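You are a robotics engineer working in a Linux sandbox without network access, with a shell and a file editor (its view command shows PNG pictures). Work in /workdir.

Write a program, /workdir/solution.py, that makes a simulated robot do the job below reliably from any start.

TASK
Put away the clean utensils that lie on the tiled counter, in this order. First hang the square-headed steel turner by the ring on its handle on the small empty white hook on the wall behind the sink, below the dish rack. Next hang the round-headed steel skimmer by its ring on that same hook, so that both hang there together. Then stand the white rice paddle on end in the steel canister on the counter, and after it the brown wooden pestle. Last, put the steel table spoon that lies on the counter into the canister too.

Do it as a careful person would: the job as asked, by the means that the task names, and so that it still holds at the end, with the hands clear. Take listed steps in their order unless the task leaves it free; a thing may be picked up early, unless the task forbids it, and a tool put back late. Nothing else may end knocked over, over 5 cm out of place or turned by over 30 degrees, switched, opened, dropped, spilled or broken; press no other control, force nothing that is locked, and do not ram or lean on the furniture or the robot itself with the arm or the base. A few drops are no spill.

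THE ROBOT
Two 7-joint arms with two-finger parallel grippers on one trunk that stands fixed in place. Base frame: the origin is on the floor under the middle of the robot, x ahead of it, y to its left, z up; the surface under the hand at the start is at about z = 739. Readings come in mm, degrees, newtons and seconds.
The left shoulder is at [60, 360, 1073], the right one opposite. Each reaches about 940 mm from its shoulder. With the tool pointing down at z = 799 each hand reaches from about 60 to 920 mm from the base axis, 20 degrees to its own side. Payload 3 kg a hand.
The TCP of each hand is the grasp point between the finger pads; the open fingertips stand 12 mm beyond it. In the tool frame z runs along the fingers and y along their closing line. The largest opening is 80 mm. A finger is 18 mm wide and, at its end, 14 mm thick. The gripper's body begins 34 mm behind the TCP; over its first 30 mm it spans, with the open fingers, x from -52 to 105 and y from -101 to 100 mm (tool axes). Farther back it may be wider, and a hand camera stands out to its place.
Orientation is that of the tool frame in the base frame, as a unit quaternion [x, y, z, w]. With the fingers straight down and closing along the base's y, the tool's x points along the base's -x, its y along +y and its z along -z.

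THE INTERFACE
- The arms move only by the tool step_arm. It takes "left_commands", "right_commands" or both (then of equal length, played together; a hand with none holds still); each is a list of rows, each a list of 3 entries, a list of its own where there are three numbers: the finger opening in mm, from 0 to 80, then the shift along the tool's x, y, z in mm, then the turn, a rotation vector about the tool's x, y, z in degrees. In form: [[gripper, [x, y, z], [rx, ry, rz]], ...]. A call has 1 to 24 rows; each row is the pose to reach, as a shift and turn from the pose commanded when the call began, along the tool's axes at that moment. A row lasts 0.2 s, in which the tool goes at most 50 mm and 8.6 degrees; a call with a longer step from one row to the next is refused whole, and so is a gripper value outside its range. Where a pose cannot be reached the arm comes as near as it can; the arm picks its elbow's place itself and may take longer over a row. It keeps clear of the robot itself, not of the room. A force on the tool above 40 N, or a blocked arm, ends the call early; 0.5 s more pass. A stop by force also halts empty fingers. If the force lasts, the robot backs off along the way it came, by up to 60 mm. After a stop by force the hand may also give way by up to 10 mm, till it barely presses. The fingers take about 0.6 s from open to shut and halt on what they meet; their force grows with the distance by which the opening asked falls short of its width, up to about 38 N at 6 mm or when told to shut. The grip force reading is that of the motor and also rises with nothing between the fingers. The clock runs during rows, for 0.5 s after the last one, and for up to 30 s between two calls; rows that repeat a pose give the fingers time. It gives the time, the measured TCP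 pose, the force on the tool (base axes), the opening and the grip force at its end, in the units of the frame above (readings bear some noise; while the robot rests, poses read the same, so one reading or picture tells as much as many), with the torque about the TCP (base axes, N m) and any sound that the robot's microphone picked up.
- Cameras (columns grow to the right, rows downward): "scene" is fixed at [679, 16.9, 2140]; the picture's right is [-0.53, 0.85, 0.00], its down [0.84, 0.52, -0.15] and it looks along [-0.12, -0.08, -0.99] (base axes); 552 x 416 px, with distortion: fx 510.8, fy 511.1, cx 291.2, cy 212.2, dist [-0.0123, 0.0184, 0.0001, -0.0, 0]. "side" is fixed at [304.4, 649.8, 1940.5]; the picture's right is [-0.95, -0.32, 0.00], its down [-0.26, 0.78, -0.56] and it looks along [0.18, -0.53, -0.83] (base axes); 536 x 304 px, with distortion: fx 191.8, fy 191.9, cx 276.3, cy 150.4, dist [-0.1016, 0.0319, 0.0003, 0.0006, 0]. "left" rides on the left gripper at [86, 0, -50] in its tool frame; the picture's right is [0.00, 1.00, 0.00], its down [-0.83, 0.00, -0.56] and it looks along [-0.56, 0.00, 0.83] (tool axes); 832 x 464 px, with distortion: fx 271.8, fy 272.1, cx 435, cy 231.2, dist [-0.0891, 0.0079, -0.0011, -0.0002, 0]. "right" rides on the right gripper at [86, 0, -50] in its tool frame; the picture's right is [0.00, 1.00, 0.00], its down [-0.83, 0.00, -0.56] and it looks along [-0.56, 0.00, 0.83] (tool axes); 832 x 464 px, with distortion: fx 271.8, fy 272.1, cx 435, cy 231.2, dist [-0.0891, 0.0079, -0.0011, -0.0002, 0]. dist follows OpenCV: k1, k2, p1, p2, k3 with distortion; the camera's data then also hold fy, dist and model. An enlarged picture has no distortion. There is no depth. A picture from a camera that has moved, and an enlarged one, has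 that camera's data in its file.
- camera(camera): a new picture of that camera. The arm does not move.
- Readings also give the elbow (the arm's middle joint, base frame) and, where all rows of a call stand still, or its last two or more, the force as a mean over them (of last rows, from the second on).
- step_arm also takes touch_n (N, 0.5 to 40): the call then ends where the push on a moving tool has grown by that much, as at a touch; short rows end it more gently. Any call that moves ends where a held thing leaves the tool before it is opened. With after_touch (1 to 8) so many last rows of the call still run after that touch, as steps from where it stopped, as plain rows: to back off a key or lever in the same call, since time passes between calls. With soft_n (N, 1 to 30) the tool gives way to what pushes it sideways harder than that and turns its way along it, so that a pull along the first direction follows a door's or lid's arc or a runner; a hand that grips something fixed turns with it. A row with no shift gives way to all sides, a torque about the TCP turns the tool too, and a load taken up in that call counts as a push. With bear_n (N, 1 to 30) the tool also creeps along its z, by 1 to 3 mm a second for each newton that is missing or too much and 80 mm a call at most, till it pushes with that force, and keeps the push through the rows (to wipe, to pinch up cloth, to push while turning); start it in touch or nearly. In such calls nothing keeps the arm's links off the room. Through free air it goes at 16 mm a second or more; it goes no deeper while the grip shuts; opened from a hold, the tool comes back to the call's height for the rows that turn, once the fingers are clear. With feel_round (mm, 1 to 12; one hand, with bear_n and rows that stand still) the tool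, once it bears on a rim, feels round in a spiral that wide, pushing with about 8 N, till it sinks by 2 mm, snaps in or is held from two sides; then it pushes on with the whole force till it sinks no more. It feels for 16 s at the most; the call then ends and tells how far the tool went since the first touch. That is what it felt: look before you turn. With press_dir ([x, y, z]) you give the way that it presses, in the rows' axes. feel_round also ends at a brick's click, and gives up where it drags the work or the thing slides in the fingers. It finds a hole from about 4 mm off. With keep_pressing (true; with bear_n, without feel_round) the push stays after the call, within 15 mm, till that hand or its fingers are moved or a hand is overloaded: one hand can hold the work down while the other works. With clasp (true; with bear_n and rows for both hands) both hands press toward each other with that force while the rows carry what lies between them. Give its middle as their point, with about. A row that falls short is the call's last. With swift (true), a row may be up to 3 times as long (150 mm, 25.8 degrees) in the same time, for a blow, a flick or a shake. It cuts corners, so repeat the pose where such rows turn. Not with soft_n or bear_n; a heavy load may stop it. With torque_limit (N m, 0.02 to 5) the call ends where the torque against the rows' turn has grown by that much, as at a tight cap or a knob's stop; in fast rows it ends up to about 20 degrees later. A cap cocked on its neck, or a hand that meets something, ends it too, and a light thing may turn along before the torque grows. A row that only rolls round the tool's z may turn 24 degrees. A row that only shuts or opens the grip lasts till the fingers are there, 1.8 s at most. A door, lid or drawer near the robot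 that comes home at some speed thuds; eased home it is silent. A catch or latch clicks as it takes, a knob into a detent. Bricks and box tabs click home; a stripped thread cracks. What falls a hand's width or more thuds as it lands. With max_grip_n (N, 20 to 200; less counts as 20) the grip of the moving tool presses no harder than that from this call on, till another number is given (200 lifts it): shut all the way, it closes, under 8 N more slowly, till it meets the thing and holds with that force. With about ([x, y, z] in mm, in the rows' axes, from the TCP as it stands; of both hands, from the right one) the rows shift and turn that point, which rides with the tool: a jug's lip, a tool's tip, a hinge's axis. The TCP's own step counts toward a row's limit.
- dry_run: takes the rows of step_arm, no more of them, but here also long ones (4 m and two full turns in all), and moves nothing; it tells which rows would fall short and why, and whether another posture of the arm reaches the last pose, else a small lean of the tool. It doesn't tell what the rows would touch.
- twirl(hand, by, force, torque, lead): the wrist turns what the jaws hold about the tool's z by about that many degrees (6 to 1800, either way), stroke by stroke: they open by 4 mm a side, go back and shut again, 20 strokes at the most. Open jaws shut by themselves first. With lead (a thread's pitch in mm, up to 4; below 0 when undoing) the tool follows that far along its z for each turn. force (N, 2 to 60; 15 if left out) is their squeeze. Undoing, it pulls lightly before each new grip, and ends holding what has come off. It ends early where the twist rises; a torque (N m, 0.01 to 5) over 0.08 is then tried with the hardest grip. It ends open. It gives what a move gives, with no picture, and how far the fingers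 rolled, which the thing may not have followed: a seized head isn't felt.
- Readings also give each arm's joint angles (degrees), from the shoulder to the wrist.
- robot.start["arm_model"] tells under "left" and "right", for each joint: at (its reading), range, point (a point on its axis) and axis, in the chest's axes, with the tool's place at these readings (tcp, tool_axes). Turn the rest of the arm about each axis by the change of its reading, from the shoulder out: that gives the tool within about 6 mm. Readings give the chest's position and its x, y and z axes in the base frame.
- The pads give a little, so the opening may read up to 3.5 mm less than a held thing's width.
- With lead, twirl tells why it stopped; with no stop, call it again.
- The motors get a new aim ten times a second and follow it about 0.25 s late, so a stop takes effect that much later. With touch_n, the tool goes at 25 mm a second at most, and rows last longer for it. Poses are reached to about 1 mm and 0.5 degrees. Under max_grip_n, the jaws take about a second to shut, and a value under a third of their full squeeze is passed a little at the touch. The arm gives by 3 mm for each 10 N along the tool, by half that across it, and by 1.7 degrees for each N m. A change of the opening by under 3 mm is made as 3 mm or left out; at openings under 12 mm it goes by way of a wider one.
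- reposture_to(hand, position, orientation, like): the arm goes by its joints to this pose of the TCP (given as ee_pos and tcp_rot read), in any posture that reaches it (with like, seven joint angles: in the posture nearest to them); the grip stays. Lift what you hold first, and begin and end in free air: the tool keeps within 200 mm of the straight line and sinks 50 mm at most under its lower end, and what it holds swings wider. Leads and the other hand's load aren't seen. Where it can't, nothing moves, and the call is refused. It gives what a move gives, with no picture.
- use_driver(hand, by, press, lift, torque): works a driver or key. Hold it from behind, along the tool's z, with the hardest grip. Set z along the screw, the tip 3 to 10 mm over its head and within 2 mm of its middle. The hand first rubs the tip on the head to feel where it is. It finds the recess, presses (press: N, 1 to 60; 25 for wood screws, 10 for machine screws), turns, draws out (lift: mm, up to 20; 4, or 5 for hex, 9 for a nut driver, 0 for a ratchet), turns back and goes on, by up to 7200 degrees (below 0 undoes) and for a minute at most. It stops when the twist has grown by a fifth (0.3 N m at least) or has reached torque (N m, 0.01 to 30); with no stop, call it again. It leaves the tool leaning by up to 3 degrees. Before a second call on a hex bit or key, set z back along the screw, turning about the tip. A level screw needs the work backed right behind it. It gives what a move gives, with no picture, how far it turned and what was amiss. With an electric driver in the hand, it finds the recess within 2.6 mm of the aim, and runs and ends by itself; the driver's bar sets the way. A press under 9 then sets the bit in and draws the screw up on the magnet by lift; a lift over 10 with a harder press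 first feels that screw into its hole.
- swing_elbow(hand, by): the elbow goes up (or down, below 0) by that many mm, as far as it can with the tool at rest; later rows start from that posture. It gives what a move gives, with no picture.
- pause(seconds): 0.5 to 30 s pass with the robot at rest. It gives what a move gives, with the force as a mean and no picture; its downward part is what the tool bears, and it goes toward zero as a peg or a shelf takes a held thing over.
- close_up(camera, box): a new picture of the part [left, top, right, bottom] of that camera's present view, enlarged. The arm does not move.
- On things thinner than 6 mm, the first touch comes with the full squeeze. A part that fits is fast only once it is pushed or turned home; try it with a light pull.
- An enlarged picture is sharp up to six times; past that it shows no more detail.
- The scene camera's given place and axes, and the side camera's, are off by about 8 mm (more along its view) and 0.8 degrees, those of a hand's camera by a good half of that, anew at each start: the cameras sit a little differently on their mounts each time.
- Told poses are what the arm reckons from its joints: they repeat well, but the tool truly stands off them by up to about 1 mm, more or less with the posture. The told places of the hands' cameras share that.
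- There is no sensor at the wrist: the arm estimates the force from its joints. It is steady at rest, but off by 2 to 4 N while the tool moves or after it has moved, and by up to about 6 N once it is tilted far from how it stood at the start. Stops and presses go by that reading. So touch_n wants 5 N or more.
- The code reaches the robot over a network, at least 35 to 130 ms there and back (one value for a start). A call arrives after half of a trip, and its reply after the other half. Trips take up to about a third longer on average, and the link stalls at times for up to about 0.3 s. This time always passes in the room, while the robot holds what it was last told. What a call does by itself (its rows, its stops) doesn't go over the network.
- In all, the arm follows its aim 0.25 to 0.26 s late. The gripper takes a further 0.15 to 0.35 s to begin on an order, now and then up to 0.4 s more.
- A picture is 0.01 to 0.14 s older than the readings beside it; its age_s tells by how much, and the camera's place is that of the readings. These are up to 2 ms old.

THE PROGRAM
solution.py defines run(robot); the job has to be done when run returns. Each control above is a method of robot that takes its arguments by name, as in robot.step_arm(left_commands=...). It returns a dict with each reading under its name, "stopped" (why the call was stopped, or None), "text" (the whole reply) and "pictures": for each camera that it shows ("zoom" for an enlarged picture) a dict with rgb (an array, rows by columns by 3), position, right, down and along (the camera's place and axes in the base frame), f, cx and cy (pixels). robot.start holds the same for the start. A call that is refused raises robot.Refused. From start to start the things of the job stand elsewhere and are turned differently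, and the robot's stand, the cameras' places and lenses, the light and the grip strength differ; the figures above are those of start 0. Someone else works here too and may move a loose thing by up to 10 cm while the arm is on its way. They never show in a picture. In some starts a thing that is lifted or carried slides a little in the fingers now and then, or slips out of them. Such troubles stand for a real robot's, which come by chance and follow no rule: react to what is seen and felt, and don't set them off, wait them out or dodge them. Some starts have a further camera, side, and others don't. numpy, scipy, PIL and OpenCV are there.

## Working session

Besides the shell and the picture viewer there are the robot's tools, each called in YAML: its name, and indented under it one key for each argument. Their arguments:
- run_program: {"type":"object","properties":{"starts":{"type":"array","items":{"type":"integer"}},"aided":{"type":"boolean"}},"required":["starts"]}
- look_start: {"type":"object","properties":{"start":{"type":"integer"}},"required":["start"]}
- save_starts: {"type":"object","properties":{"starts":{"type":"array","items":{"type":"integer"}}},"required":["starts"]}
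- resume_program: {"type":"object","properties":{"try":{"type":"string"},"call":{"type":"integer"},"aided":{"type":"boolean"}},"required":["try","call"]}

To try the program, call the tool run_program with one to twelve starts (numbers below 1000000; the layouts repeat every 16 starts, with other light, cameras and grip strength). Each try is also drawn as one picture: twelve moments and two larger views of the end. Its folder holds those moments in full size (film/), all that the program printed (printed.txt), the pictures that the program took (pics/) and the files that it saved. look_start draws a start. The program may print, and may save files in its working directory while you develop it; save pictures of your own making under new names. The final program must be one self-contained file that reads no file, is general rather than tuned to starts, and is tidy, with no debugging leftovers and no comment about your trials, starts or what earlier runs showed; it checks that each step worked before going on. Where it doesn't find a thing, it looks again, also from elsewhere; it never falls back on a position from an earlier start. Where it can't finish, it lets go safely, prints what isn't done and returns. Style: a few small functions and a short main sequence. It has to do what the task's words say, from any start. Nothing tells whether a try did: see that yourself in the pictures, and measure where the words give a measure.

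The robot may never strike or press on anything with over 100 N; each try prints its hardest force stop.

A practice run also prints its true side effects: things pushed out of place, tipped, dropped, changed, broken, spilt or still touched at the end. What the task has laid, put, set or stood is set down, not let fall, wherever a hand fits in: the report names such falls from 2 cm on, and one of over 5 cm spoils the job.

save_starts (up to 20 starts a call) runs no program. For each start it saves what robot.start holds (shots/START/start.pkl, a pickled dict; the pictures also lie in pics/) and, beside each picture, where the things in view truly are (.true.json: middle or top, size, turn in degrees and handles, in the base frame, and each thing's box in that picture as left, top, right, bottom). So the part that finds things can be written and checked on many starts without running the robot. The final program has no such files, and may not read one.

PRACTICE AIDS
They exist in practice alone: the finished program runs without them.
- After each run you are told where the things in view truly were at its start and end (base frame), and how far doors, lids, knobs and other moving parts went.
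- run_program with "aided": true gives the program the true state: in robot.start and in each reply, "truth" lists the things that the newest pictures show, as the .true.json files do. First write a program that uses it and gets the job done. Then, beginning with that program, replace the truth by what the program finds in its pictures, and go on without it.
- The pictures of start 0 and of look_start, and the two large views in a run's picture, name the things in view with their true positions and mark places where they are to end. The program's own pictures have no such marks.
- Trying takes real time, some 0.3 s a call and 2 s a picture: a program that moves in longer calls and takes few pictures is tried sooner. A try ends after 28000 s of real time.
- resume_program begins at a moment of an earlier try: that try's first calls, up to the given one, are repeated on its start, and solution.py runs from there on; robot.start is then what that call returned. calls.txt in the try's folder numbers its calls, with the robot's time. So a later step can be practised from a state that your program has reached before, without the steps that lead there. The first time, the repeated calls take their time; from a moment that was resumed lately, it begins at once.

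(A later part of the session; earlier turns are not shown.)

View /workdir/v/final.png

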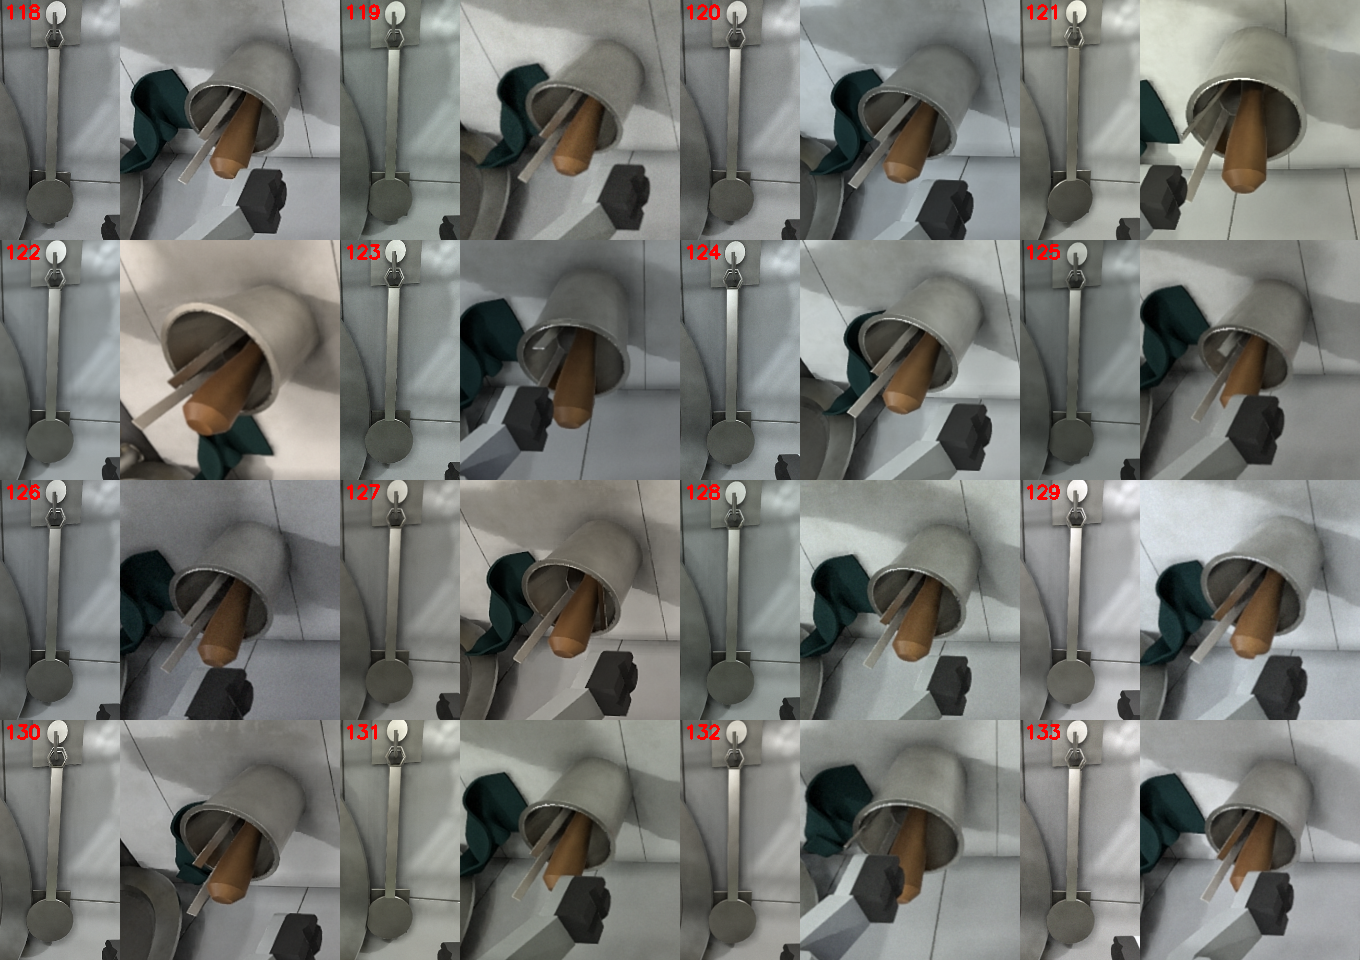

